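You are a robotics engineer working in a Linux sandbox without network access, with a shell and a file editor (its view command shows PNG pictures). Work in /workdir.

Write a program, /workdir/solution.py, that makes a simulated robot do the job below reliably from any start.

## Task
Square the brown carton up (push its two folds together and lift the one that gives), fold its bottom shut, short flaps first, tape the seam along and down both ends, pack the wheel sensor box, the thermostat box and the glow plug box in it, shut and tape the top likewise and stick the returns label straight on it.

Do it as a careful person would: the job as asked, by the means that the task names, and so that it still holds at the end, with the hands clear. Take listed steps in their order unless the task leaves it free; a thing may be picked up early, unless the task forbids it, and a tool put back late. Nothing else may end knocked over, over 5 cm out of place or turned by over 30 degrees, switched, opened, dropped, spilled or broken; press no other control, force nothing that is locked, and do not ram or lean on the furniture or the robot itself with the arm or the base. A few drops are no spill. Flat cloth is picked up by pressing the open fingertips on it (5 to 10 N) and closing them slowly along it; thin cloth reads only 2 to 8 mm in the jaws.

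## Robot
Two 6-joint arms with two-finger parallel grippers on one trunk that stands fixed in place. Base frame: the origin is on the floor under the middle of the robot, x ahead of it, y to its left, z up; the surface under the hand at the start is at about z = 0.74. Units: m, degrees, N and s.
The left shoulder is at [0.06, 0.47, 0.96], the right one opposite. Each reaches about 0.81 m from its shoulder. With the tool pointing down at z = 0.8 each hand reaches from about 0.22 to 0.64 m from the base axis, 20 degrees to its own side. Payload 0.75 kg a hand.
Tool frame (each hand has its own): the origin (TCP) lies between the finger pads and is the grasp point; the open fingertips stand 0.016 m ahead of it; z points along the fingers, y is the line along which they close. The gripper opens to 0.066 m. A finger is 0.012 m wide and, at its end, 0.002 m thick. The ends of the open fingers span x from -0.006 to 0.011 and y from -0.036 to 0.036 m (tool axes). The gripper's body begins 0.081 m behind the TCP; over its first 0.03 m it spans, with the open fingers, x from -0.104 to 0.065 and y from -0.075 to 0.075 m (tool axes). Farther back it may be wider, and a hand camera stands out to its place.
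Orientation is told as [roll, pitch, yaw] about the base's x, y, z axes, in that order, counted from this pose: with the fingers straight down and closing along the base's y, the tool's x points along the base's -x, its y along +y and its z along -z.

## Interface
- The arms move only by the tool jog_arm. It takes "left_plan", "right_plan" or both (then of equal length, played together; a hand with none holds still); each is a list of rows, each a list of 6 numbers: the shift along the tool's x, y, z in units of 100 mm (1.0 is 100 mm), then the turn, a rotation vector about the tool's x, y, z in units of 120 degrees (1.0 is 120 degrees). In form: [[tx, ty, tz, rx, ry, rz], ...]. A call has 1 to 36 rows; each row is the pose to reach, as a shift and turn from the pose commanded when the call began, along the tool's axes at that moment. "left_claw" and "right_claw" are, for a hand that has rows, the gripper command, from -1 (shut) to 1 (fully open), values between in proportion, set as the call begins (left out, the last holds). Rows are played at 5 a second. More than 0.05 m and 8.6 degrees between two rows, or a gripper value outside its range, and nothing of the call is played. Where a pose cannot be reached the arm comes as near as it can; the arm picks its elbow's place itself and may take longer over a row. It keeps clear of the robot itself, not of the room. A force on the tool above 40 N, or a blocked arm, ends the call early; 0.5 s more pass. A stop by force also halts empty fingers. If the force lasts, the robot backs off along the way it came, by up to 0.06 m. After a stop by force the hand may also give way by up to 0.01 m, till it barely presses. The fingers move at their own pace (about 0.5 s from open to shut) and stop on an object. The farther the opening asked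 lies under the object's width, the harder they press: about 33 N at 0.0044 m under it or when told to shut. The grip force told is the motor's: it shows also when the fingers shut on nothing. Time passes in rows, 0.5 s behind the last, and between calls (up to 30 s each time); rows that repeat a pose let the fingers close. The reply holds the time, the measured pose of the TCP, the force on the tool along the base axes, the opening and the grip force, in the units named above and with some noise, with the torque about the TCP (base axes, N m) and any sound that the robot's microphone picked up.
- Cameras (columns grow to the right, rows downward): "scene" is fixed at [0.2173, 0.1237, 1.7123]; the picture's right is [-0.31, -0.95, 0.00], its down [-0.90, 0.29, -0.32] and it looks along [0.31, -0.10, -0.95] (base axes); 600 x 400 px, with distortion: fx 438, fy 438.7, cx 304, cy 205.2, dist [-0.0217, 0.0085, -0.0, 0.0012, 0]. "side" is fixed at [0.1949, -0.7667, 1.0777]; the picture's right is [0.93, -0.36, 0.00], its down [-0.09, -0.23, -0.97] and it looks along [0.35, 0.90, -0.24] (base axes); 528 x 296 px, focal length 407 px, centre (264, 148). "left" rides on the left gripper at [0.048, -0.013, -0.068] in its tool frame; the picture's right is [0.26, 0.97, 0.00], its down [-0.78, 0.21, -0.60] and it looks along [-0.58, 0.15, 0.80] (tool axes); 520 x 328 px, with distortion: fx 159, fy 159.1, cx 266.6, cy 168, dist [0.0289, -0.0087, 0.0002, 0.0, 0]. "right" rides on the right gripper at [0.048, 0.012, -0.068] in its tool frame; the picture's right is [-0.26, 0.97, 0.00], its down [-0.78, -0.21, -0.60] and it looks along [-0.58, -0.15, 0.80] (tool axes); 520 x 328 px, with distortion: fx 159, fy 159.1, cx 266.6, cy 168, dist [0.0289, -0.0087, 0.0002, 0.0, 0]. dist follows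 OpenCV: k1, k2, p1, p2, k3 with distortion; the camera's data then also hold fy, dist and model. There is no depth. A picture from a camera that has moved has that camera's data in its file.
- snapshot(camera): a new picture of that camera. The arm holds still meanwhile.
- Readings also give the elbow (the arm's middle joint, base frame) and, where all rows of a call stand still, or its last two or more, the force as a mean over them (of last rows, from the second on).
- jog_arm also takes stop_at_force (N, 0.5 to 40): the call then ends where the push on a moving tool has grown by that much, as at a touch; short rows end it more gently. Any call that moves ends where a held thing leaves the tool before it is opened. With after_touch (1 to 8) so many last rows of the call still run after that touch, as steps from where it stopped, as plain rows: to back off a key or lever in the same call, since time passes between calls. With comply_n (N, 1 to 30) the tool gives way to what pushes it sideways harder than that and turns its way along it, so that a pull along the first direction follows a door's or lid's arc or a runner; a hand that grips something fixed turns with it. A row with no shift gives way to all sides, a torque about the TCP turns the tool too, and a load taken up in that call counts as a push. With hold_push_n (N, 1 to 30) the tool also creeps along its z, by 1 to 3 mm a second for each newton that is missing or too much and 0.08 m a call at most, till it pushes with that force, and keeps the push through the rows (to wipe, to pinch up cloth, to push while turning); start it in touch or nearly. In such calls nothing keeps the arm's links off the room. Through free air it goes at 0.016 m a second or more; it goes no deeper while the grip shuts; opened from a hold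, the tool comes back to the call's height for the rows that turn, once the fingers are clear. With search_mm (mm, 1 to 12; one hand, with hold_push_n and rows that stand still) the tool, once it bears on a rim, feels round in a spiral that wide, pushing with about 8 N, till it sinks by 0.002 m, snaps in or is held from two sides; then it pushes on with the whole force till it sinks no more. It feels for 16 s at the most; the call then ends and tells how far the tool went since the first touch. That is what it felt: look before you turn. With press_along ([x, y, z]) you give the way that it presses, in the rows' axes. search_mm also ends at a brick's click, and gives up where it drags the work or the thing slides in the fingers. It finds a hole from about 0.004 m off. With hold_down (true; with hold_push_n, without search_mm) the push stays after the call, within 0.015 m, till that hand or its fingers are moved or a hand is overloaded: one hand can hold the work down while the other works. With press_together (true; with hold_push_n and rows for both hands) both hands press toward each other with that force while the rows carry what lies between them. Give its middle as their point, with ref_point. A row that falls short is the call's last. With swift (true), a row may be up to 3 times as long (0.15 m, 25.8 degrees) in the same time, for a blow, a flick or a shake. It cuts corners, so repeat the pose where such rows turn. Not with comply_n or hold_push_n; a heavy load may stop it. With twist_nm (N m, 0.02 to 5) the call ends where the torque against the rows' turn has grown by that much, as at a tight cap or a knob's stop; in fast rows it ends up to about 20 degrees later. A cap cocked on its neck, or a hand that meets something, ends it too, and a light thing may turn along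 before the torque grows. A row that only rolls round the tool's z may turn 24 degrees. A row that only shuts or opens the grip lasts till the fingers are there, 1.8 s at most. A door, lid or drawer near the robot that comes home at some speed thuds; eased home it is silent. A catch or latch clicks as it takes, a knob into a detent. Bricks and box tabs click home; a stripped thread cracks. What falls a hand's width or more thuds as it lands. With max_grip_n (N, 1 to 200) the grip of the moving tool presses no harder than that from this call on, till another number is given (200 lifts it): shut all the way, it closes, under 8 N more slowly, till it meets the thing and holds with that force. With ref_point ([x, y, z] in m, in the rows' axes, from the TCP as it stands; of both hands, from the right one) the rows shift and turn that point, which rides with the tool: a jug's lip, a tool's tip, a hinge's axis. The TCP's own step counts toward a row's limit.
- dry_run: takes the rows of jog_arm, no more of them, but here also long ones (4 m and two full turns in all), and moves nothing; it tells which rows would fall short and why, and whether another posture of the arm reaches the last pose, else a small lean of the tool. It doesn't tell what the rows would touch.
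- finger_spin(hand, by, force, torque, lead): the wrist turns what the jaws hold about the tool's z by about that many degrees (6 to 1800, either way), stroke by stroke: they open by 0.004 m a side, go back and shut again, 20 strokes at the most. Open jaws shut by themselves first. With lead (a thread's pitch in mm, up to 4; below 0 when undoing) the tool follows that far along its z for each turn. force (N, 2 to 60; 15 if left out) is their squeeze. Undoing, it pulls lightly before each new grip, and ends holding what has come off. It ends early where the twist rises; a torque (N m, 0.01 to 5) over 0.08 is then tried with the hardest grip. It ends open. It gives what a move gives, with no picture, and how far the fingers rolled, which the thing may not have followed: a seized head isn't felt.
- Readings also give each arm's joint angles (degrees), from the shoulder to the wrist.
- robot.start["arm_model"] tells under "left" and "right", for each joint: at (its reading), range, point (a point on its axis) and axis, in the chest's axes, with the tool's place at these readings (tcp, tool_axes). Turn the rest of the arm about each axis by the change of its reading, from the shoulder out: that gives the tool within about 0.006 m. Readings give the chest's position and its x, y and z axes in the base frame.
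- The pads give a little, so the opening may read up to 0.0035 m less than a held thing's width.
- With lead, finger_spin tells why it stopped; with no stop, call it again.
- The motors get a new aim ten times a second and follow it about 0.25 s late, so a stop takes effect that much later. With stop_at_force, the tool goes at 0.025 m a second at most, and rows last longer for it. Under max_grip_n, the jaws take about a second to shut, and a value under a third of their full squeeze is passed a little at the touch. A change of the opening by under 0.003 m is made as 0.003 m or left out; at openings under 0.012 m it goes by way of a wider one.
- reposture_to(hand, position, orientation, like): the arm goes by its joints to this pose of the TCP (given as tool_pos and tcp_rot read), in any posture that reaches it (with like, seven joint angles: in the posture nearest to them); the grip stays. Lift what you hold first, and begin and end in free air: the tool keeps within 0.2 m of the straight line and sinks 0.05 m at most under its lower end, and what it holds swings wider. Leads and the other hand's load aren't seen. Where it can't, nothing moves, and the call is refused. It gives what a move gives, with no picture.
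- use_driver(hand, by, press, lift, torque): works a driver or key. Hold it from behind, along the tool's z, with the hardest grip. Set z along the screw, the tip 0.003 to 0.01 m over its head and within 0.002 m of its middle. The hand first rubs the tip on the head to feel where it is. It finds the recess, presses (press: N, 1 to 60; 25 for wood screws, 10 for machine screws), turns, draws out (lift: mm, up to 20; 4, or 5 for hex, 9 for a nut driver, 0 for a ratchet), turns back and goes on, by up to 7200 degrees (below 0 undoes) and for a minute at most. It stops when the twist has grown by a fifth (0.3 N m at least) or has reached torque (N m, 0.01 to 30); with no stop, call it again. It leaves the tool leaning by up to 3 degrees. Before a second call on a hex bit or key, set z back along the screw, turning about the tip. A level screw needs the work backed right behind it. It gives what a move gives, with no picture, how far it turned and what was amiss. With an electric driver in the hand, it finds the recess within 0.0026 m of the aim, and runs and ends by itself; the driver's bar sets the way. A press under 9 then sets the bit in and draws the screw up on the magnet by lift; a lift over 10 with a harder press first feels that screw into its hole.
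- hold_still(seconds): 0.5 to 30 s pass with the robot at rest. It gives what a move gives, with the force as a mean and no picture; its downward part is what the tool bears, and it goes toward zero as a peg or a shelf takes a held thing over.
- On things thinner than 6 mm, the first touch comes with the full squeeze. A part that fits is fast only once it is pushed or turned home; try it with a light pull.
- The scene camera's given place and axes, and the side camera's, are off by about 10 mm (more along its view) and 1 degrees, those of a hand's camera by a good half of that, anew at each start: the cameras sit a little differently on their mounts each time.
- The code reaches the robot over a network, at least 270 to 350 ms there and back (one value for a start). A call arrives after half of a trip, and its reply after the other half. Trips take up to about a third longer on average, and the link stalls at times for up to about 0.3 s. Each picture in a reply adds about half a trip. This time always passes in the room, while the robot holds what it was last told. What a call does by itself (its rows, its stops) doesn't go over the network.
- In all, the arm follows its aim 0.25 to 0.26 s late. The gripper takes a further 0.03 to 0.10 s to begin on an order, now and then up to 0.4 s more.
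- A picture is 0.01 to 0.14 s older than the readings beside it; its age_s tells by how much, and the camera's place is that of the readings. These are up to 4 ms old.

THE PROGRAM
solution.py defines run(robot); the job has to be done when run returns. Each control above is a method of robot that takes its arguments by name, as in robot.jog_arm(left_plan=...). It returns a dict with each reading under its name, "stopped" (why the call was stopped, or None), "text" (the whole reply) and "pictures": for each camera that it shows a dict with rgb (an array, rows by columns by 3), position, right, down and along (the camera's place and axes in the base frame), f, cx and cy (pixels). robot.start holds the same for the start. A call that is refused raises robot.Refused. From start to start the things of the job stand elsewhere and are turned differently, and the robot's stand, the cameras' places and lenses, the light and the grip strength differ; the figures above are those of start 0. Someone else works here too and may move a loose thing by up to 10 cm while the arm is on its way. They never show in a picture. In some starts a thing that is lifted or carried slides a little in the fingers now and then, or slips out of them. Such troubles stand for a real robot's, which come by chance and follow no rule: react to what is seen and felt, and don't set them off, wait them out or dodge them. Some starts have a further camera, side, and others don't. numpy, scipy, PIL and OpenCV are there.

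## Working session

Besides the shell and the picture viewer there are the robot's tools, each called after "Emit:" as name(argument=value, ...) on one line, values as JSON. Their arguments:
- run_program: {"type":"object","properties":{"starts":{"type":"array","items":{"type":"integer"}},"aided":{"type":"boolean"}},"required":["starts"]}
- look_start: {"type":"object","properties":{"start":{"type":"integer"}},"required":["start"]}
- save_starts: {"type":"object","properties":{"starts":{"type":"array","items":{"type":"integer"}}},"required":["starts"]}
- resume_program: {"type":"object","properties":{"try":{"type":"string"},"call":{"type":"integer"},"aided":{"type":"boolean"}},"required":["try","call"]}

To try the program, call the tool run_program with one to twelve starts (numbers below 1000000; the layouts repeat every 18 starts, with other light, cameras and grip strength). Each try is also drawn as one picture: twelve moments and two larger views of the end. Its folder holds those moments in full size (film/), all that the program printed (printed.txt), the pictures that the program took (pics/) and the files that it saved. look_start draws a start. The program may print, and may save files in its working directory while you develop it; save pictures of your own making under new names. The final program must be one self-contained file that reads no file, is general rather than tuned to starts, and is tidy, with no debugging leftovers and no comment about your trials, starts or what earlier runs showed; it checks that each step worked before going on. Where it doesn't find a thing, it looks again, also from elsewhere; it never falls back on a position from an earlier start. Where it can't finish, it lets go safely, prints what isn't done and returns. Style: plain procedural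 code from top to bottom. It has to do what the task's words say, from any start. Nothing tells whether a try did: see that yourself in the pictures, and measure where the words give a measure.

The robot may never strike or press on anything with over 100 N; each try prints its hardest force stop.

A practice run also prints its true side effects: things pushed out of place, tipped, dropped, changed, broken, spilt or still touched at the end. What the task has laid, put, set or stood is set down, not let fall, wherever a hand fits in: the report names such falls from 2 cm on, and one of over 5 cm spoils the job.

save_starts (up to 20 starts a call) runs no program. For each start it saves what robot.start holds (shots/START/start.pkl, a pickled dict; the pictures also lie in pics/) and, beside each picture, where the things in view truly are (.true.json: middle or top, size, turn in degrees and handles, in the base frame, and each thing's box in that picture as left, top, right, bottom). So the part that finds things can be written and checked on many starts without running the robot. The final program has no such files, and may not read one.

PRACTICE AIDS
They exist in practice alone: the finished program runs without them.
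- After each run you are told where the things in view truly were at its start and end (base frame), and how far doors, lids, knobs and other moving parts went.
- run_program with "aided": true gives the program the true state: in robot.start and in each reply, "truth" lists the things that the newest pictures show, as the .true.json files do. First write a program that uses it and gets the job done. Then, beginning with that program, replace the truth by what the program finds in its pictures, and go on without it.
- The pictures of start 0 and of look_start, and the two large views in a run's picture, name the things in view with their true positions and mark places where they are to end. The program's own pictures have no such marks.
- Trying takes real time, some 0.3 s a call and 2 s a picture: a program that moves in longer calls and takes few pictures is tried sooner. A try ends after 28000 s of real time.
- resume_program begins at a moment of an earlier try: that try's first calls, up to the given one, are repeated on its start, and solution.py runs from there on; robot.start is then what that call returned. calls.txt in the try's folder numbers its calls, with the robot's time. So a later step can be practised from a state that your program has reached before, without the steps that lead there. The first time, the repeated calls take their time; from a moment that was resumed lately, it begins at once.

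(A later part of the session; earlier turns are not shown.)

View /workdir/runs/131_start509/film.png

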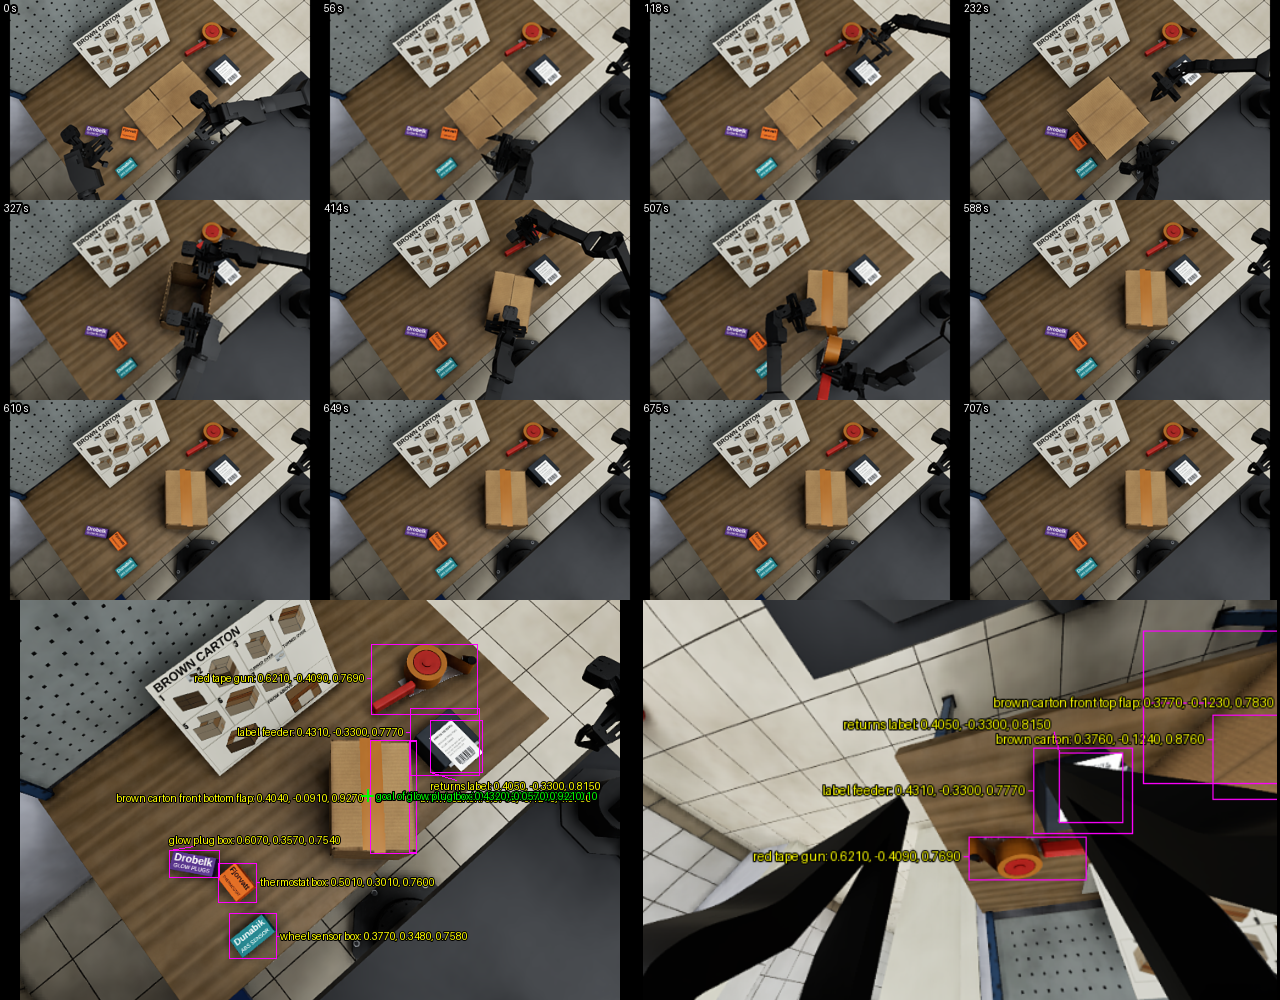

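```bash
cd /workdir && cat src/6_seal.py
```

```text
# ---------------------------------------------------------------- folding and taping

GUN_GRIP = vec(0.182, 0.033, 0.007), spin(Z, 180)
# How far the roller runs down each end wall: on the top, not onto the bottom's strip, where the tape would tear.
TAIL = 0.047


def at_carton(spot, axes, x=0.0):
    """The tool pose with the fingertips at a spot, all in the carton's level axes."""
    return compose(level_frame(things["carton"].state), tip_at(spot, axes, x))


def fingertips(hand):
    """Where a hand's fingertips are, in the carton's level axes."""
    position, axes = compose(inverse(level_frame(things["carton"].state)), actual(hand))
    return position + axes @ vec(0.006, 0, 0.016)


def beside_flap(hinge, angle, radius, gap):
    """A spot outside a flap that is folded in by an angle."""
    out = unit(hinge * [1, 1, 0])
    return hinge + (Z * cos(angle) - out * sin(angle)) * radius + (out * cos(angle) + Z * sin(angle)) * gap


def fold_short_flaps():
    """Fold both short flaps far in and hold them there, so that they spring back only to level."""
    def push(hand, angle, gap=0.002):
        spot = beside_flap(vec(0, END * SIDE[hand], SHORT_HINGE), angle, np.interp(angle, (90, 135), (0.06, 0.04)), gap)
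        axes = pointing(-90 if hand == "left" else 60, np.interp(angle, (0, 90, 150), (55, 60, 75)))
        return at_carton(spot + X * 0.015 * (hand == "right"), axes, np.interp(angle, (30, 60), (-0.006, 0.006)))

    def plan():
        return {hand: [push(hand, 0, 0.03)] + [push(hand, angle) for angle in range(0, 161, 5)] for hand in SIDE}

    seek("carton")
    to_work()
    move(approach("carton", plan, 0, BOXES))
    call("hold_still", seconds=12)
    move({hand: [push(hand, angle) for angle in range(150, 49, -10)] + [push(hand, 40, 0.06)] for hand in SIDE}, free=True)
    state, flaps = things["carton"].state, upper_flaps()[:2]
    state[flaps] = 93
    scan_flaps(look("carton", SIDE), flaps)
    if state[flaps].min() < 84:
        raise Trouble("a short flap springs up again")


def fold_long_flaps():
    """Fold both long flaps shut, the nearer one ahead, so that the open left hand ends up holding down both."""
    def push(hand, angle, gap=0.0):
        gap += np.interp(angle, (0, 90), (0.002, -0.003))
        if hand == "left":
            spot = beside_flap(vec(FLANK, 0, LONG_HINGE), angle, 0.063, gap) + vec(-0.024, 0.07, 0)
            return at_carton(spot - X * np.interp(angle, (40, 80), (0, slide)), pointing(-90, 50), 0.006)
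        spot = beside_flap(vec(-FLANK, 0, LONG_HINGE), np.interp(angle, (0, 20, 55), (0, 20, 90)),
                           np.interp(angle, (30, 55), (0.063, 0.04)), gap + 0.004)
        return at_carton(spot + Y * 0.07, pointing(0, 45))

    def plan():
        return {hand: [shifted(push(hand, 0, 0.02), Z * 0.05), push(hand, 0, 0.02)]
                + [push(hand, angle) for angle in range(0, 91, 5)] for hand in SIDE}

    state = things["carton"].state
    # An empty carton slides a little before its unbroken creases give.
    slide = 0.012 if state[PITCH] == 180 and state[upper_flaps()[2:]].max() < 20 else 0
    set_jaws(["left"], 0.048)
    set_jaws(["right"], 0)
    move(approach("carton", plan, None))
    state[upper_flaps()] = 90
    move({"left": push("left", 90, -0.007)}, step=0.004)
    move({"right": [push("right", 90, 0.02), push("right", 20, 0.05)]}, step=0.01, free=True)
    look("carton", SIDE)
    across, _, height = fingertips("left")
    if abs(across) > 0.02 or height > LID + 0.009:
        raise Trouble("the long flaps do not lie shut under the left hand")


def raising_path(gun, lean=0):
    """Postures that grip the lying gun and tip it up on its roller, the wrist bending in the arm's own plane."""
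    start, axes = compose(gun, GUN_GRIP)
    across = unit(np.cross(Z, start - shoulder("right")))
    foot = (vec(0, 0, 0.029) - GUN_GRIP[0]) @ GUN_GRIP[1]
    way = []
    for angle in np.linspace(lean, 74, 13):
        turned = spin(across, -angle) @ axes @ spin(Z, min(35, 0.65 * angle))
        position = gun[0] + Z * (0.011 * sin(angle) - 0.029) - turned @ foot
        way.append((position - across * (across @ (position - start)), turned))
    way += [shifted(way[-1], Z * height) for height in (0.01, 0.02, 0.04, 0.06, 0.08, 0.1)]
    return postures_along("right", way, posture_near("right", way[0], vec(0, 30, 70, 0, 80, 0)))


def gun_way(gun, lean=0):
    """The way down to the lying gun's handle, with the hand leaning toward the robot."""
    position, axes = compose(gun, GUN_GRIP)
    axes = spin(gun[1][:, 0], -lean) @ axes
    return [(position - axes[:, 2] * 0.05, axes), (position, axes)]


def take_gun():
    def plan():
        return {"right": roomiest("right", [gun_way(place("gun"), lean) for lean in range(0, 41, 8)], 0.05, ["gun"])}

    way = approach("gun", plan, 0.05)["right"]
    move({"right": way}, step=0.008)
    path = raising_path(place("gun"), norm(turn_between(way[1][1], gun_way(place("gun"))[1][1])))
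    grip(["right"], 200, 0.017, 0.034)
    hold("right", "gun", 3)
    set_pose(things["gun"].state, inverse(GUN_GRIP))
    swing("right", path[:13])
    arm["right"].weight = 5
    swing("right", path[13:])
    settle("right")


def put_gun_back():
    """Lay the gun where it lay, or as near to there as the upright hand reaches."""
    homes = [shifted(things["gun"].home, -X * nearer) for nearer in np.arange(0, 0.15, 0.005)]
    home = max(homes, key=lambda home: room("right", gun_way(home), 0.05) > 0)
    path = raising_path(home)
    travel("right", path[-1])
    swing("right", path[:11:-1])
    arm["right"].weight = 3
    swing("right", path[11::-1])
    unhold("gun")
    set_pose(things["gun"].state, home)
    things["gun"].home = None
    set_jaws(["right"], 0.045)
    move({"right": meant("right", Z * 0.06)}, free=True)
    look("gun", ["right"])


def find_gun():
    """Find the gun anew. If it has slipped from the hand near its place, tip it flat and drag it back by its hub."""
    def guesses(turns):
        return [on_bench("gun", [*state[:3], *tilt, state[YAW] + turn]) for tilt in ((180, 0), (90, 7), (0, 0)) for turn in turns]

    def stroke():
        here, there = (position + axes @ HUB for position, axes in (place("gun"), home))
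        if state[PITCH]:
            return here + Z * ROLL, place("gun")[1][:, 2] * 0.07, 0
        return here + Z * 0.026, there - here, wrap(heading(home[1][:, 0]) - state[YAW])

    state, home = things["gun"].state, things["gun"].home
    seek("gun", home and guesses(range(0, 360, 60)))
    for _ in range(5 if home else 0):
        _, shift, turn = stroke()
        if norm(shift) < 0.02 and abs(turn) < 22:
            things["gun"].home = None
        elif norm(shift) < 0.15:
            drag("gun", "right", 0.01 if state[PITCH] else 0.05, stroke)
            look("gun", ["right"], guesses([0]))


def roller_pose(y, z, facing, pitch, gap=0.0, force=0.0, pry=0.0, skew=0.0):
    """The tool pose that has the gun's roller at a gap from, or pressing on, a spot along the seam or under it.

    facing is the way that the carton faces there, pitch that of the handle, both about the axis across the seam.
    To press on an end wall, the hand twists further by pry, as the handle first levers the jaws apart,
    and the gun is turned about the vertical by skew, which keeps its side plate off the wall.
    """
    normal, handle = vec(0, sin(facing), cos(facing)), vec(0, cos(pitch), sin(pitch))
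    roller = normal * (ROLLER + gap + 0.023 * abs(sin(skew)))
    position, axes = compose((roller, np.c_[handle, np.cross(X, handle), X]), inverse(pose_of(things["gun"].state)))
    give = normal * force * vec(0, 0.0014, 0.001)
    twist = np.cross(roller - position, normal * force) * 5 + X * pry * normal[1]
    spot = compose(level_frame(things["carton"].state), (vec(0, y, LID + z), spin(Z, skew)))
    return compose(spot, (position - give, spin(-twist) @ axes))


def guide_roller(*stops, skew=0, free=False):
    move({"right": [roller_pose(*stop, skew=skew) for stop in stops]}, step=0.006, turn=2.5, free=free)


def start_tape():
    """Press the tape's end on the right wall, harder if need be, till it unwinds. Give the twist that this took."""
    first = np.interp(link.now["right_finger_force"], (22, 33, 43), (17, 8, 4))
    for more in (0, 4, 8):
        guide = partial(guide_roller, skew=-more)
        look_in_hand("gun", ("scene", "left"))
        guide((-WALL, -0.02, -90, 95, 0.02), (-WALL, -TAIL - 0.004, -90, 95, 0.015), (-WALL, -TAIL, -90, 95, 0.009), free=True)
        link.heard = ""
        guide(*[(-WALL, z, -90, 95, 0, 5, first + more) for z in (-TAIL, 0.03 - TAIL)])
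        if "rip" in link.heard:
            return first + more
        guide((-WALL, 0.03 - TAIL, -90, 95, 0.02), free=True)
    raise Trouble("the tape does not take hold")


def end_tape(first):
    """Roll the tape down the left wall, harder if need be, and tip the gun till its blade cuts it.

    The gun is skewed at least so far that the stretched arm can lift it again.
    """
    def bearable(skew):
        pose = roller_pose(WALL, -0.019, 90, 30, 0.004, skew=skew)
        return abs(gravity("right", posture_near("right", pose, arm["right"].q))[1]) < 12.7

    low, least = -TAIL - 0.006 * (things["carton"].state[PITCH] == 180), next(filter(bearable, range(5, 12)), 12)
    guide_roller((WALL, 0, 80, 60, 0.003), (WALL, -0.012, 90, 30, 0.004), skew=least)
    for high, pitch, more in ((-0.019, 30, 0), (-0.026, 27, 4), (-0.033, 24, 8)):
        guide, pry = partial(guide_roller, skew=least + more), first + more
        guide((WALL, high, 90, pitch, 0.004), free=True)
        link.heard = ""
        with suppress(Bump):
            guide((WALL, high, 90, pitch, -0.005), *[(WALL, z, 90, pitch, 0, 6, pry) for z in (high, low)])
            guide((WALL, low, 90, 34, 0, 5, pry))
        if "rip" in link.heard:
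            break
        guide((WALL, low, 90, 30, 0.004), (WALL, high, 90, 30, 0.004))
    for pitch in (43, 50, 57, 64, 71):
        if not link.heard.endswith("snap"):
            with suppress(Bump):
                guide((WALL, low, 90, pitch, 0, 5, pry))
    guide((WALL, low, 90, 60, 0.022), (WALL, 0.04, 90, 63, 0.022), (-0.02, 0.05, 90, 75), free=True)


def draw_tape():
    """Roll tape up the right end, along the seam and down the left end, and cut it there."""
    def steadying_pose(height):
        return at_carton(vec(0.07, 0.06, LID + height), pointing(-152, 48), 0.006)

    begin_way("right", [roller_pose(-WALL, 0.03, -90, 95, 0.03), roller_pose(-WALL, -TAIL, -90, 95, 0.015)])
    look("carton", ["left"])
    pry = start_tape()
    guide_roller((-WALL, 0, -90, 95, 0, 5, pry), (-WALL, 0.004, -80, 92, 0.003), free=True)
    look_in_hand("gun", ("scene", "left"))
    guide_roller((-WALL, 0.003, -75, 92, 0.003), (-WALL, 0, -40, 88, 0.005), (0.012 - WALL, 0, 0, 85, 0.004),
                 (0.014 - WALL, 0, 0, 85, 0, 15), (-0.03, 0, 0, 80, 0, 15))
    move({"left": meant("left", Z * 0.03)}, free=True)
    move({"left": steadying_pose(0.02)}, jaws=0)
    move({"left": steadying_pose(-0.012)}, step=0.005)
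    guide_roller((WALL, 0, 0, 78, 0, 15))
    guide_roller((WALL, 0, 45, 75), (WALL, 0, 60, 70, 0.004), free=True)
    look_in_hand("gun", ["scene"])
    end_tape(0.9 * pry)
    move({"left": meant("left", Z * 0.04)}, free=True)


def tape_share(views, start, end, facing):
    """The share of a line on the carton, given in its level axes, that is redder than the card to its sides."""
    middle, axes = level_frame(things["carton"].state)
    spots = np.linspace(start, end, 20)[:, None] + np.outer([-0.014, -0.01, 0.01, 0.014, -0.039, -0.035, 0.035, 0.039], X)
    points, taped = middle + spots @ axes.T, np.zeros(len(spots), bool)
    for view in views:
        lab = sample(view.lab, project(view, points))
        redness, uncovered = lab[..., 1] / (lab[..., 0] + 16), lab[..., 2] > 6
        card = redness[:, 4:][uncovered[:, 4:]]
        if card.size > 10 and (eye(view)[0] - points[0, 0]) @ axes @ facing > 0.02:
            taped |= (redness * uncovered)[:, :4].mean(axis=1) > np.median(card) + 0.15
    return taped.mean()


def seam_share(views):
    return tape_share(views, (0, 0.01 - WALL, LID), (0, WALL - 0.01, LID), Z)


def well_taped():
    """Look whether tape lies all along the seam and down both ends."""
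    for hand, side in SIDE.items():
        ways = [[at_carton(vec(0, 0.155 * side, 0.05), pointing(-90 * side - turn, dip))]
                for turn, dip in product((0, 15, -15), (80, 65, 95))]
        begin_way(hand, roomiest(hand, ways, 0.066, ()), 0.066, ())
    views = look("carton", SIDE)
    ends = [tape_share(views, (0, s * WALL, LID - 0.008), (0, s * WALL, LID - 0.035), s * Y) for s in (1, -1)]
    return min(seam_share(views), *ends) >= 0.9


def seal():
    """Shut the long flaps of the carton's upper end and tape them."""
    state, flaps = things["carton"].state, upper_flaps()[2:]
    if job.failures:
        clear_away()
        find_gun()
        guesses = np.tile(state, (3, 1))
        guesses[:, flaps] = [0], [52], [90]
        seek("carton", list(guesses))
        views = [snapshot("scene")]
        if seam_share(views) > 0.3:
            state[flaps] = 90
            if not things["gun"].home and well_taped():
                return
        else:
            state[flaps] = 40
            scan_flaps(views, flaps)
        to_work()
    fold_long_flaps()
    take_gun()
    draw_tape()
    put_gun_back()
    if not well_taped():
        raise Trouble("the tape does not lie all along the seam and down both ends")
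```

```bash
cd /workdir && cat dev/pm.py; ls runs/131_start509/pics | grep png | tail -50 | head -32 | tr '\n' ' '; python3 dev/pm.py 131_start509 160 240 420
```

```text
"""pm.py RUN_startN a b : montage of the pictures taken between calls a and b of a self-contained run -> v/a.png"""
import sys,glob,os,cv2,numpy as np
d=glob.glob(f'/workdir/runs/{sys.argv[1]}*')[0];a,b=int(sys.argv[2]),int(sys.argv[3]);w=int(sys.argv[4]) if len(sys.argv)>4 else 400
calls=[l.split() for l in open(d+'/calls.txt')]
snaps=[c for c in calls if c[3]=='snapshot']
pics=[f for f in sorted(glob.glob(d+'/pics/*.png')) if not os.path.basename(f).startswith('000')]
print(len(snaps),len(pics))
ims=[]
for c,f in zip(snaps,pics):
    if a<=int(c[0])<=b and (len(sys.argv)<6 or any(x in f for x in sys.argv[5:])):
        im=cv2.resize(cv2.imread(f),(w,w*2//3),interpolation=cv2.INTER_AREA);cv2.putText(im,f'{c[0]} {c[1]} {os.path.basename(f)[:-4]}',(3,14),0,.5,(0,255,255),1);ims.append(im)
n=1600//w
while len(ims)%n: ims.append(ims[0]*0)
cv2.imwrite('/workdir/v/a.png',np.vstack([np.hstack(ims[i:i+n]) for i in range(0,len(ims),n)]))
142_left.png 143_right.png 144_scene.png 149_scene.png 150_left.png 151_right.png 156_scene.png 157_left.png 158_right.png 163_scene.png 164_left.png 165_right.png 169_scene.png 170_left.png 171_right.png 174_scene.png 175_right.png 183_scene.png 184_left.png 185_right.png 186_scene.png 187_left.png 191_right.png 192_scene.png 193_left.png 201_right.png 202_scene.png 231_scene.png 232_right.png 237_scene.png 238_left.png 239_right.png 91 91
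```

View /workdir/v/a.png

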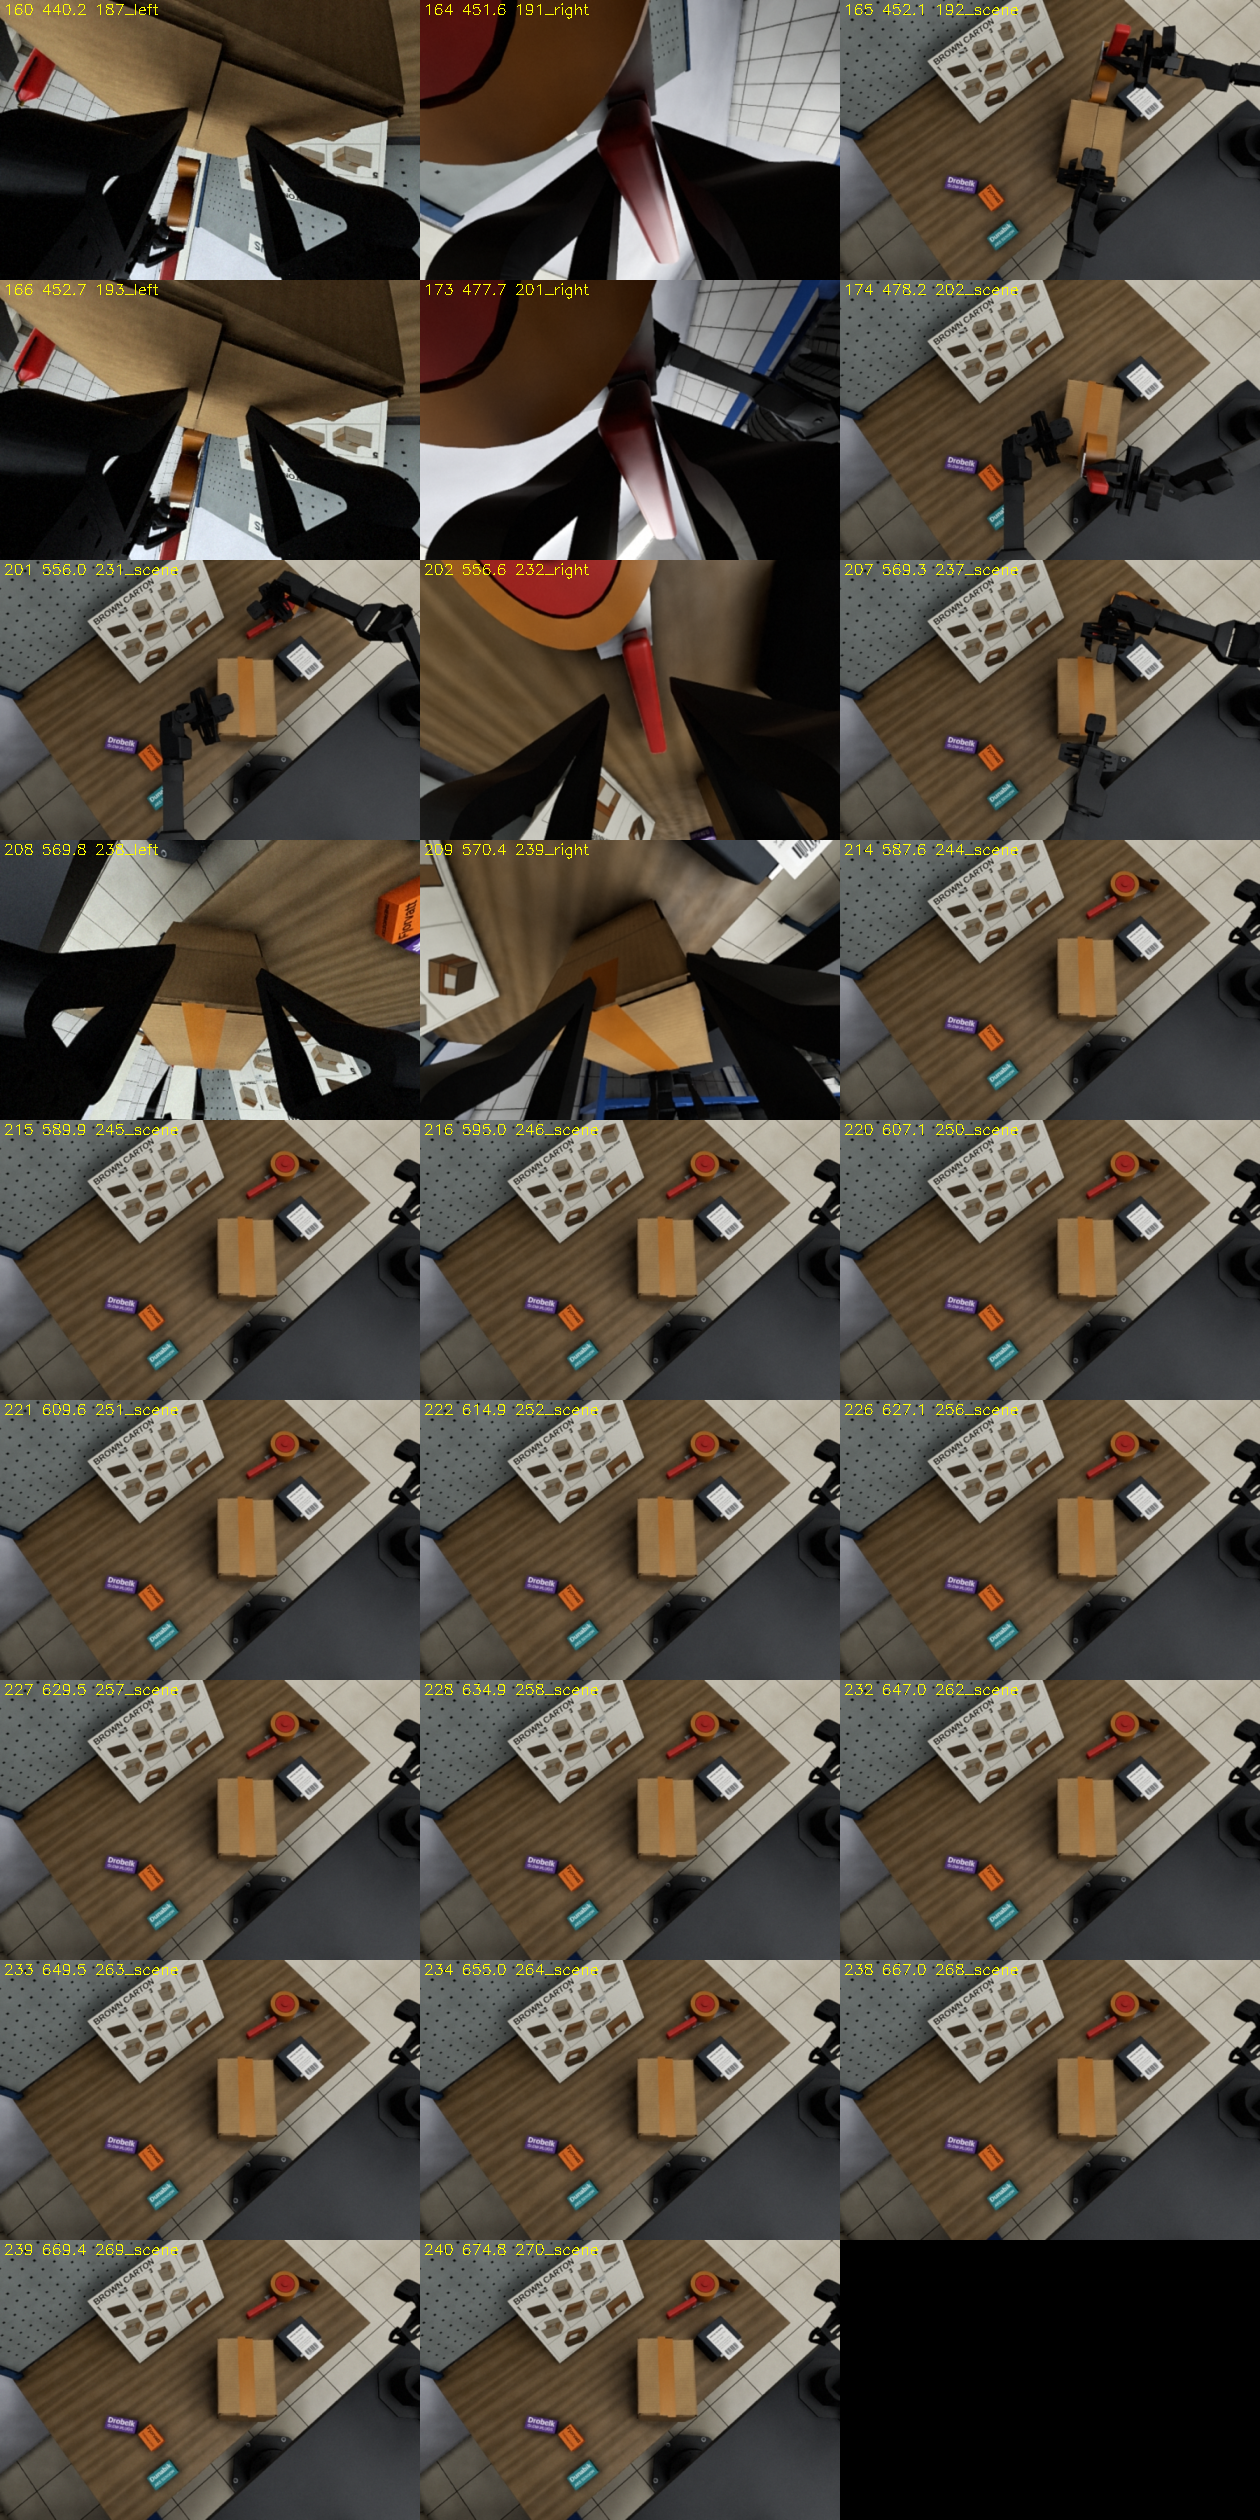

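```bash
cd /workdir && cat src/5_carton.py src/8_job.py
```

```text
# ---------------------------------------------------------------- squaring and turning the carton

# Where the carton stands (x, y, yaw) while it is folded, taped, packed and labelled.
WORK = (0.433, -0.051, 38.5)


def level_frame(state):
    """The carton's middle, and level axes with y along its seam."""
    return state[:3].copy(), spin(Z, state[YAW])


def upper_flaps():
    return FLAPS[round(cos(things["carton"].state[PITCH]))]


def sheared(state, angle):
    """The state of the lying carton once its short walls have swung to an angle."""
    other = state.copy()
    other[:3] += spin(Z, state[YAW])[:, 1] * WIDE / 2 * (cos(state[SHEAR]) - cos(angle))
    other[SHEAR] = angle
    return on_bench("carton", other)


def pin_pose(state, inward, height, dip=43):
    """The left fingertips, flat, at the edge of the lying carton's lowest flap."""
    middle, axes = level_frame(sheared(state, 90))
    spot = vec(-LONG_HINGE - FLAP + inward, -0.035, BENCH + height - middle[2])
    return compose((middle, axes), tip_at(spot, pointing(-27, dip, -90), y=0.002))


def lifting_way(state, first, last, gap=0.0):
    """The right fingers' way as they push the right fold toward the left one and lift it."""
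    middle, axes = level_frame(sheared(state, 90))
    way = []
    for angle in np.linspace(first, last, 1 + int(abs(last - first) / 4)):
        lean = np.interp(angle, (0, 20, 60, 90), (3, 15, 50, 55))
        fold = spin(X, -angle) @ vec(np.interp(angle, (60, 90), (0, 0.035)), -0.167, -0.004)
        press = vec(0, np.interp(angle, (2, 15), (0.003, 0.015)), np.interp(angle, (2, 30), (0.01, 0.003)))
        spot = vec(-0.07, -0.123, -WIDE / 2) + fold + spin(X, -max(angle, 90 - lean)) @ (press - Z * gap)
        way.append(compose((middle, axes), tip_at(spot, pointing(90, 90 - lean), x=-0.006)))
    return way


def squaring_ways(state):
    beside = lifting_way(state, state[SHEAR], state[SHEAR], 0.016)
    return {"left": [pin_pose(state, -0.016, 0.04, 47), pin_pose(state, -0.015, -0.003, 47), pin_pose(state, -0.015, 0.009)],
            "right": [shifted(beside[0], Z * 0.06)] + beside + lifting_way(state, state[SHEAR], 133)[::5]}


def room_to_square(state):
    """How much room there is for the hands and for the flat carton itself."""
    middle, axes = level_frame(state)
    spots = middle + np.array(list(product(np.linspace(-0.137, 0.137, 9), np.linspace(-0.205, 0.205, 13), [0.01]))) @ axes.T
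    return min(*[room(hand, way, 0, ("carton", *BOXES)) for hand, way in squaring_ways(state).items()],
               *[(distance(spots, block).min() - 0.009) / 2 for name in ("gun", "feeder", "leaflet") for block in blocks(name)])


def dragging_way(hand, start, end, axes, turn=0):
    """Fingertips press on a spot and drag it to another. They aim beyond both, as the arm gives, more so at long reach."""
    sink = Z * np.interp(norm((start - shoulder(hand))[:2]), (0.27, 0.55), (0.006, 0.012))
    beyond = end + (end - start) * 0.01 / max(norm(end - start), 0.008)
    spots = [start + Z * 0.05, start - sink, beyond - sink, end - sink / 3, end + Z * 0.05]
    return [tip_at(spot, spin(Z, turn * (k > 1)) @ axes, x=0.006) for k, spot in enumerate(spots)]


def drag(name, hand, jaws, stroke):
    """Drag a thing with one hand. stroke gives the spot to press on, its shift and its turn."""
    def plan():
        spot, shift, turn = stroke()
        leans = product(heading(spot - shoulder(hand)) - turn / 2 + vec(0, 30, -30), (60, 80, 50, 40))
        return {hand: roomiest(hand, [dragging_way(hand, spot, spot + shift, pointing(*lean), turn) for lean in leans], jaws, [name])}

    move(approach(name, plan, jaws), step=0.008, free=True)
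    _, shift, turn = stroke()
    things[name].state += np.r_[shift, 0, 0, turn]


def slide_flat():
    """Drag the flat carton to where there is room to square it."""
    state = things["carton"].state
    goals = [np.r_[x, y, state[2:YAW], yaw, state[SHEAR:]]
             for x, yaw, y in product((0.48, 0.47, 0.49, 0.46, 0.5), (0, -5, 3, -10, 6, 9), np.arange(-0.03, 0.06, 0.02))]
    goal = max(goals, key=lambda goal: min(room_to_square(goal), 0.003))

    def plan():
        spots = {hand: [middle + axes @ vec(-0.02, 0.11 * SIDE[hand], 0.003) for middle, axes in map(level_frame, (state, goal))]
                 for hand in SIDE}
        return {hand: dragging_way(hand, *spots[hand], pointing(-30 * SIDE[hand], 70)) for hand in SIDE}

    for _ in range(4):
        near = (abs(state - goal)[[0, 1, YAW]] < (0.012, 0.025, 4)).all()
        if state[SHEAR] > 10 or near and room_to_square(state) > -0.003:
            return
        move(approach("carton", plan, 0.02, BOXES), step=0.008, free=True)
        state[:] = goal
        look("carton")
    raise Trouble("there is no room to square the carton")


def pin_lower_layer(state):
    """Feel for the bench, then set the left fingertips on the strip of the lowest flap that sticks out."""
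    def height():
        position, axes = actual("left")
        return (position + axes @ vec(0, 0.002, 0.016))[2] - BENCH

    move({"left": pin_pose(state, -0.015, 0.01, 47)}, step=0.01, free=True)
    move({"left": pin_pose(state, -0.015, -0.007, 47)}, step=0.005)
    bench = height()
    move({"left": pin_pose(state, -0.015, bench + 0.009)}, free=True)
    move({"left": pin_pose(state, -0.01, bench + 0.0065)}, free=True)
    inward, sink = 0.015 * (state[SHEAR] > 20), 0.046 * norm((meant("left")[0] - shoulder("left"))[:2])**2 - 0.003
    move({"left": [pin_pose(state, inward + x, bench + z) for x, z in ((0.004, 0.0065), (0.01, 0), (0.007, -sink))]}, step=0.003)


def square_up():
    """Push the right fold in against the pinned lower layer, lift it, and hold it past upright till it stays square."""
    state = things["carton"].state
    seek("carton", [sheared(state, angle) for angle in ((2,) if state[SHEAR] < 10 else (2, 45, 65, 85))])
    slide_flat()
    if state[SHEAR] > 70 and room_to_square(state) < -0.003:
        carry(0.49, 0.05, 90, 0)
    ways = approach("carton", lambda: squaring_ways(state), 0, BOXES)
    start, farthest = state.copy(), 134.5 if state[SHEAR] < 75 else 138
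    pin_lower_layer(start)
    try:
        move({"right": ways["right"][:2]}, step=0.01, free=True)
        state[:] = sheared(start, 90)
        move({"right": lifting_way(start, start[SHEAR], farthest)}, step=0.015)
        call("hold_still", seconds=20)
        move({"right": lifting_way(start, farthest, 70)}, free=True)
    finally:
        back = -level_frame(start)[1][:, 0]
        move({"left": [meant("left", back * x + Z * z) for x, z in ((0.005, 0.014), (0.022, 0.02), (0.035, 0.07))]},
             step=0.008, free=True)
    call("hold_still", seconds=3)
    look("carton", SIDE, [sheared(start, angle) for angle in (2, 70, 90)])
    if not 86 - job.failures < state[SHEAR] < 98:
        raise Trouble("the carton did not stay square")


def carton_way(x, y, pitch, yaw):
    """Poses that lift the carton just off the bench, turn it and set it down at a place."""
    start = things["carton"].state
    way, changing = [pose_of(start)], [0, 1, PITCH, YAW]
    for share in np.linspace(0, 1, 10):
        state = start.copy()
        state[changing] += ((x, y, pitch, yaw) - start[changing]) * np.clip(share * vec(1.2, 1.5, 1, 1.5) - [0.2, 0, 0, 0], 0, 1)
        way.append(shifted(pose_of(on_bench("carton", state)), Z * 0.014))
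    return way + [shifted(way[-1], -Z * 0.015)]


def flap_hold(hand, dip, roll):
    """In the carton's axes, the pose that has the tip of an open short flap between the jaws."""
    state = things["carton"].state
    end = 1 if state[FLAPS[-1][0]] > 45 else -1
    flap = carton_blocks(state)[FLAPS[end][hand == "right"] - SHEAR - 1]
    return flap.middle + Z * end * (FLAP / 2 - 0.013), spin(Y, -state[PITCH]) @ pointing(0, dip, roll)


def carrying_ways(x, y, pitch, yaw):
    """The hands' ways to the open short flaps, with the carton to a place, and away from it."""
    def carrying_way(hand, roll, dip):
        way = [compose(pose, flap_hold(hand, dip, roll)) for pose in carton_way(x, y, pitch, yaw)]
        back = pointing(state[YAW], dip + 20)[:, 2] * -0.055
        away = shifted(way[-1], back) if pitch % 180 else (way[-1][0] + Z * 0.045, pointing(yaw, 68, roll))
        return [shifted(way[0], back), *way, away]

    state = things["carton"].state
    dips = (22, 18, 25, 14) if pitch != state[PITCH] else (35, 45, 55) if pitch % 180 else (68, 80, 55)
    return {hand: roomiest(hand, [carrying_way(hand, *lean) for lean in product((0, 180), dips)], 0.04) for hand in SIDE}


def carry(x, y, pitch, yaw):
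    """Take the carton by its open short flaps and set it down at a place."""
    state = things["carton"].state
    ways = approach("carton", partial(carrying_ways, x, y, pitch, yaw), 0.04)
    move({hand: way[:2] for hand, way in ways.items()}, step=0.01)
    try:
        grip(SIDE, 15, 0.0005, 0.008)
        move({hand: way[2:-2] for hand, way in ways.items()}, step=0.014)
        move({hand: way[-2] for hand, way in ways.items()}, step=0.005)
        state[:] = on_bench("carton", [x, y, 0, 0, pitch, yaw, *state[SHEAR:]])
    finally:
        set_jaws(SIDE, 0.03)
    move({hand: way[-1] for hand, way in ways.items()}, step=0.01, free=True)
    look("carton", SIDE)


def stand_up(pitch):
    """Bring the carton from lying, with open flaps toward the robot, to standing at the working place."""
    state = things["carton"].state
    if state[PITCH] != pitch:
        if min(room(hand, way, 0.04) for hand, way in carrying_ways(0.41, 0, pitch, 0).items()) < 0.003:
            carry(0.49, 0.04, state[PITCH], 0)
        carry(0.41, 0, pitch, 0)
    to_work()


def shove(x, y, yaw):
    """Slide the standing carton to a place, two opposite corners of it between the open jaws, where they have some play."""
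    state = things["carton"].state
    dips = (50, 65, 35) if state[upper_flaps()].min() > 45 else (33, 43)

    def shoving_way(hand, diagonal, dip):
        out = vec(diagonal, 1, 0) * SIDE[hand]
        at = tip_at(out * vec(FLANK - 0.022, END - 0.022, 0) + Z * 0.033, pointing(heading(-out), dip), -0.006)
        near = [shifted(at, out * 0.02 + Z * 0.04), shifted(at, out * 0.015 + Z * 0.008)]
        start, end = level_frame(state), (vec(x, y, state[2]), spin(Z, yaw + np.clip(yaw - state[YAW], -3, 3)))
        return [*[compose(start, pose) for pose in near], *[compose(blend(start, end, k / 4), at) for k in range(5)],
                *[compose(end, pose) for pose in near[::-1]]]

    def plan():
        options = [{hand: roomiest(hand, [shoving_way(hand, diagonal, dip) for dip in dips], 0.066) for hand in SIDE}
                   for diagonal in (1, -1)]
        return max(options, key=lambda ways: min(0, *[room(hand, way, 0.066) for hand, way in ways.items()]))

    move(approach("carton", plan, 0.066), step=0.008, turn=3, free=True)
    state[[0, 1, YAW]] = x, y, yaw
    look("carton", SIDE)


def to_work(leeway=1.0):
    """Bring the standing carton to the working place: more exactly while it can be carried, or after repeated trouble."""
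    def miss():
        return max(norm(state[:2] - WORK[:2]) / 0.02, abs(state[YAW] - WORK[2]) / 4.5) / leeway

    state = things["carton"].state
    is_open = state[upper_flaps()].max() < 20
    for allowed in (0.65 if is_open or job.failures > 1 else 1, 1, 1.2):
        if miss() < allowed:
            return
        if is_open:
            carry(*WORK[:2], state[PITCH], WORK[2])
        else:
            shove(*WORK)
    if miss() > 1.5:
        raise Trouble("the carton does not get to the working place")


def lay_down():
    """Take the carton, its bottom up, between the fingertips of both hands and lay it with its open top toward the robot."""
    state = things["carton"].state

    def squeeze(hand, depth):
        axes = pointing(-90 * SIDE[hand], 8 * (hand == "right"))
        spot = tip_at(vec(-0.042, SIDE[hand] * (WALL - depth), 0.012), axes)
        return compose((np.zeros(3), spin(Y, -180)), spot)

    def plan():
        way = carton_way(0.48, 0.03, 270, 0)
        return {hand: [compose(way[0], squeeze(hand, -0.025))] + [compose(pose, squeeze(hand, 0.0055)) for pose in way]
                + [compose(way[-1], squeeze(hand, -0.025))] for hand in SIDE}

    shove(0.43, 0, 18)
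    ways = approach("carton", plan, 0.045)
    move({hand: way[:2] for hand, way in ways.items()}, step=0.005)
    move({hand: way[2:-2] for hand, way in ways.items()}, step=0.012)
    move({hand: way[-2:] for hand, way in ways.items()}, step=0.006, free=True)
    state[:] = on_bench("carton", [0.48, 0.03, 0, 0, 270, 0, *state[SHEAR:]])
    look("carton")
# ---------------------------------------------------------------- the job

def turned_states(*pitches):
    state = things["carton"].state
    return [on_bench("carton", [*state[:PITCH], pitch, *state[YAW:]]) for pitch in pitches]


def stand_bottom_up():
    seek("carton", turned_states(90, 180))
    stand_up(180)


def turn_over():
    seek("carton", turned_states(180, 270, 360))
    if things["carton"].state[PITCH] == 180:
        lay_down()
    stand_up(360)


def clear_away():
    for hand in SIDE:
        rest(hand)


TRIES = 7
STEPS = [("finding the things", survey),
         ("squaring the carton", square_up),
         ("standing it bottom up", stand_bottom_up),
         ("folding the bottom's short flaps", fold_short_flaps),
         ("shutting and taping the bottom", seal),
         ("turning the carton over", turn_over),
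         *[(f"packing the {name}", partial(pack, name)) for name in BOXES],
         ("centring the boxes", centre_boxes),
         ("folding the top's short flaps", fold_short_flaps),
         ("shutting and taping the top", seal),
         ("sticking the label on", stick_label),
         ("taking the hands clear", clear_away)]


def back_off():
    """After trouble, note what the hands have lost, take the empty ones away and put the gun back."""
    call("hold_still", seconds=2)
    for name, held in things.items():
        if held.holder and name != "label" and opening(held.holder) < 0.01:
            unhold(name)
            held.state[2:YAW] = AREAS[name][0][2:YAW]
    for hand in SIDE:
        if not len(arm[hand].held):
            withdraw(hand)
    if "gun" in things and things["gun"].holder:
        put_gun_back()


def put_back(name):
    """Set a held box or the label down where it was taken."""
    hand = things[name].holder
    pose = compose(things[name].home, inverse(pose_of(things[name].state)))
    ways = [[shifted(pose, vec(-nearer, 0, height)) for height in (0.06, 0)] for nearer in (0, 0.02, 0.04)]
    way = roomiest(hand, ways, None, ["feeder"])
    begin_way(hand, way, None, ["feeder"])
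    move({hand: way}, step=0.008)
    unhold(name)
    set_jaws([hand], opening(hand) + 0.016)
    move({hand: way[0]}, free=True)


def attempt(title, action):
    """Do something, and tell whether it worked."""
    try:
        action()
    except (Trouble, link.robot.Refused) as trouble:
        print(f"Trouble while {title}: {trouble}.")
        return False
    return True


def work_through(steps):
    for index, (title, step) in enumerate(steps):
        for job.failures in range(TRIES):
            if attempt(title, step):
                break
            if not attempt("backing off", back_off):
                attempt("backing off", back_off)
        else:
            for name in [name for name in things if things[name].holder]:
                attempt(f"putting the {name} back", put_gun_back if name == "gun" else partial(put_back, name))
            attempt("taking the hands clear", clear_away)
            print("Not done:", ", ".join(title for title, _ in steps[index:]))
            return
    print("The carton is packed, taped and labelled.")


def run(robot):
    link.robot = robot
    link.now.update(robot.start)
    for hand in SIDE:
        settle(hand)
    work_through(STEPS)
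```

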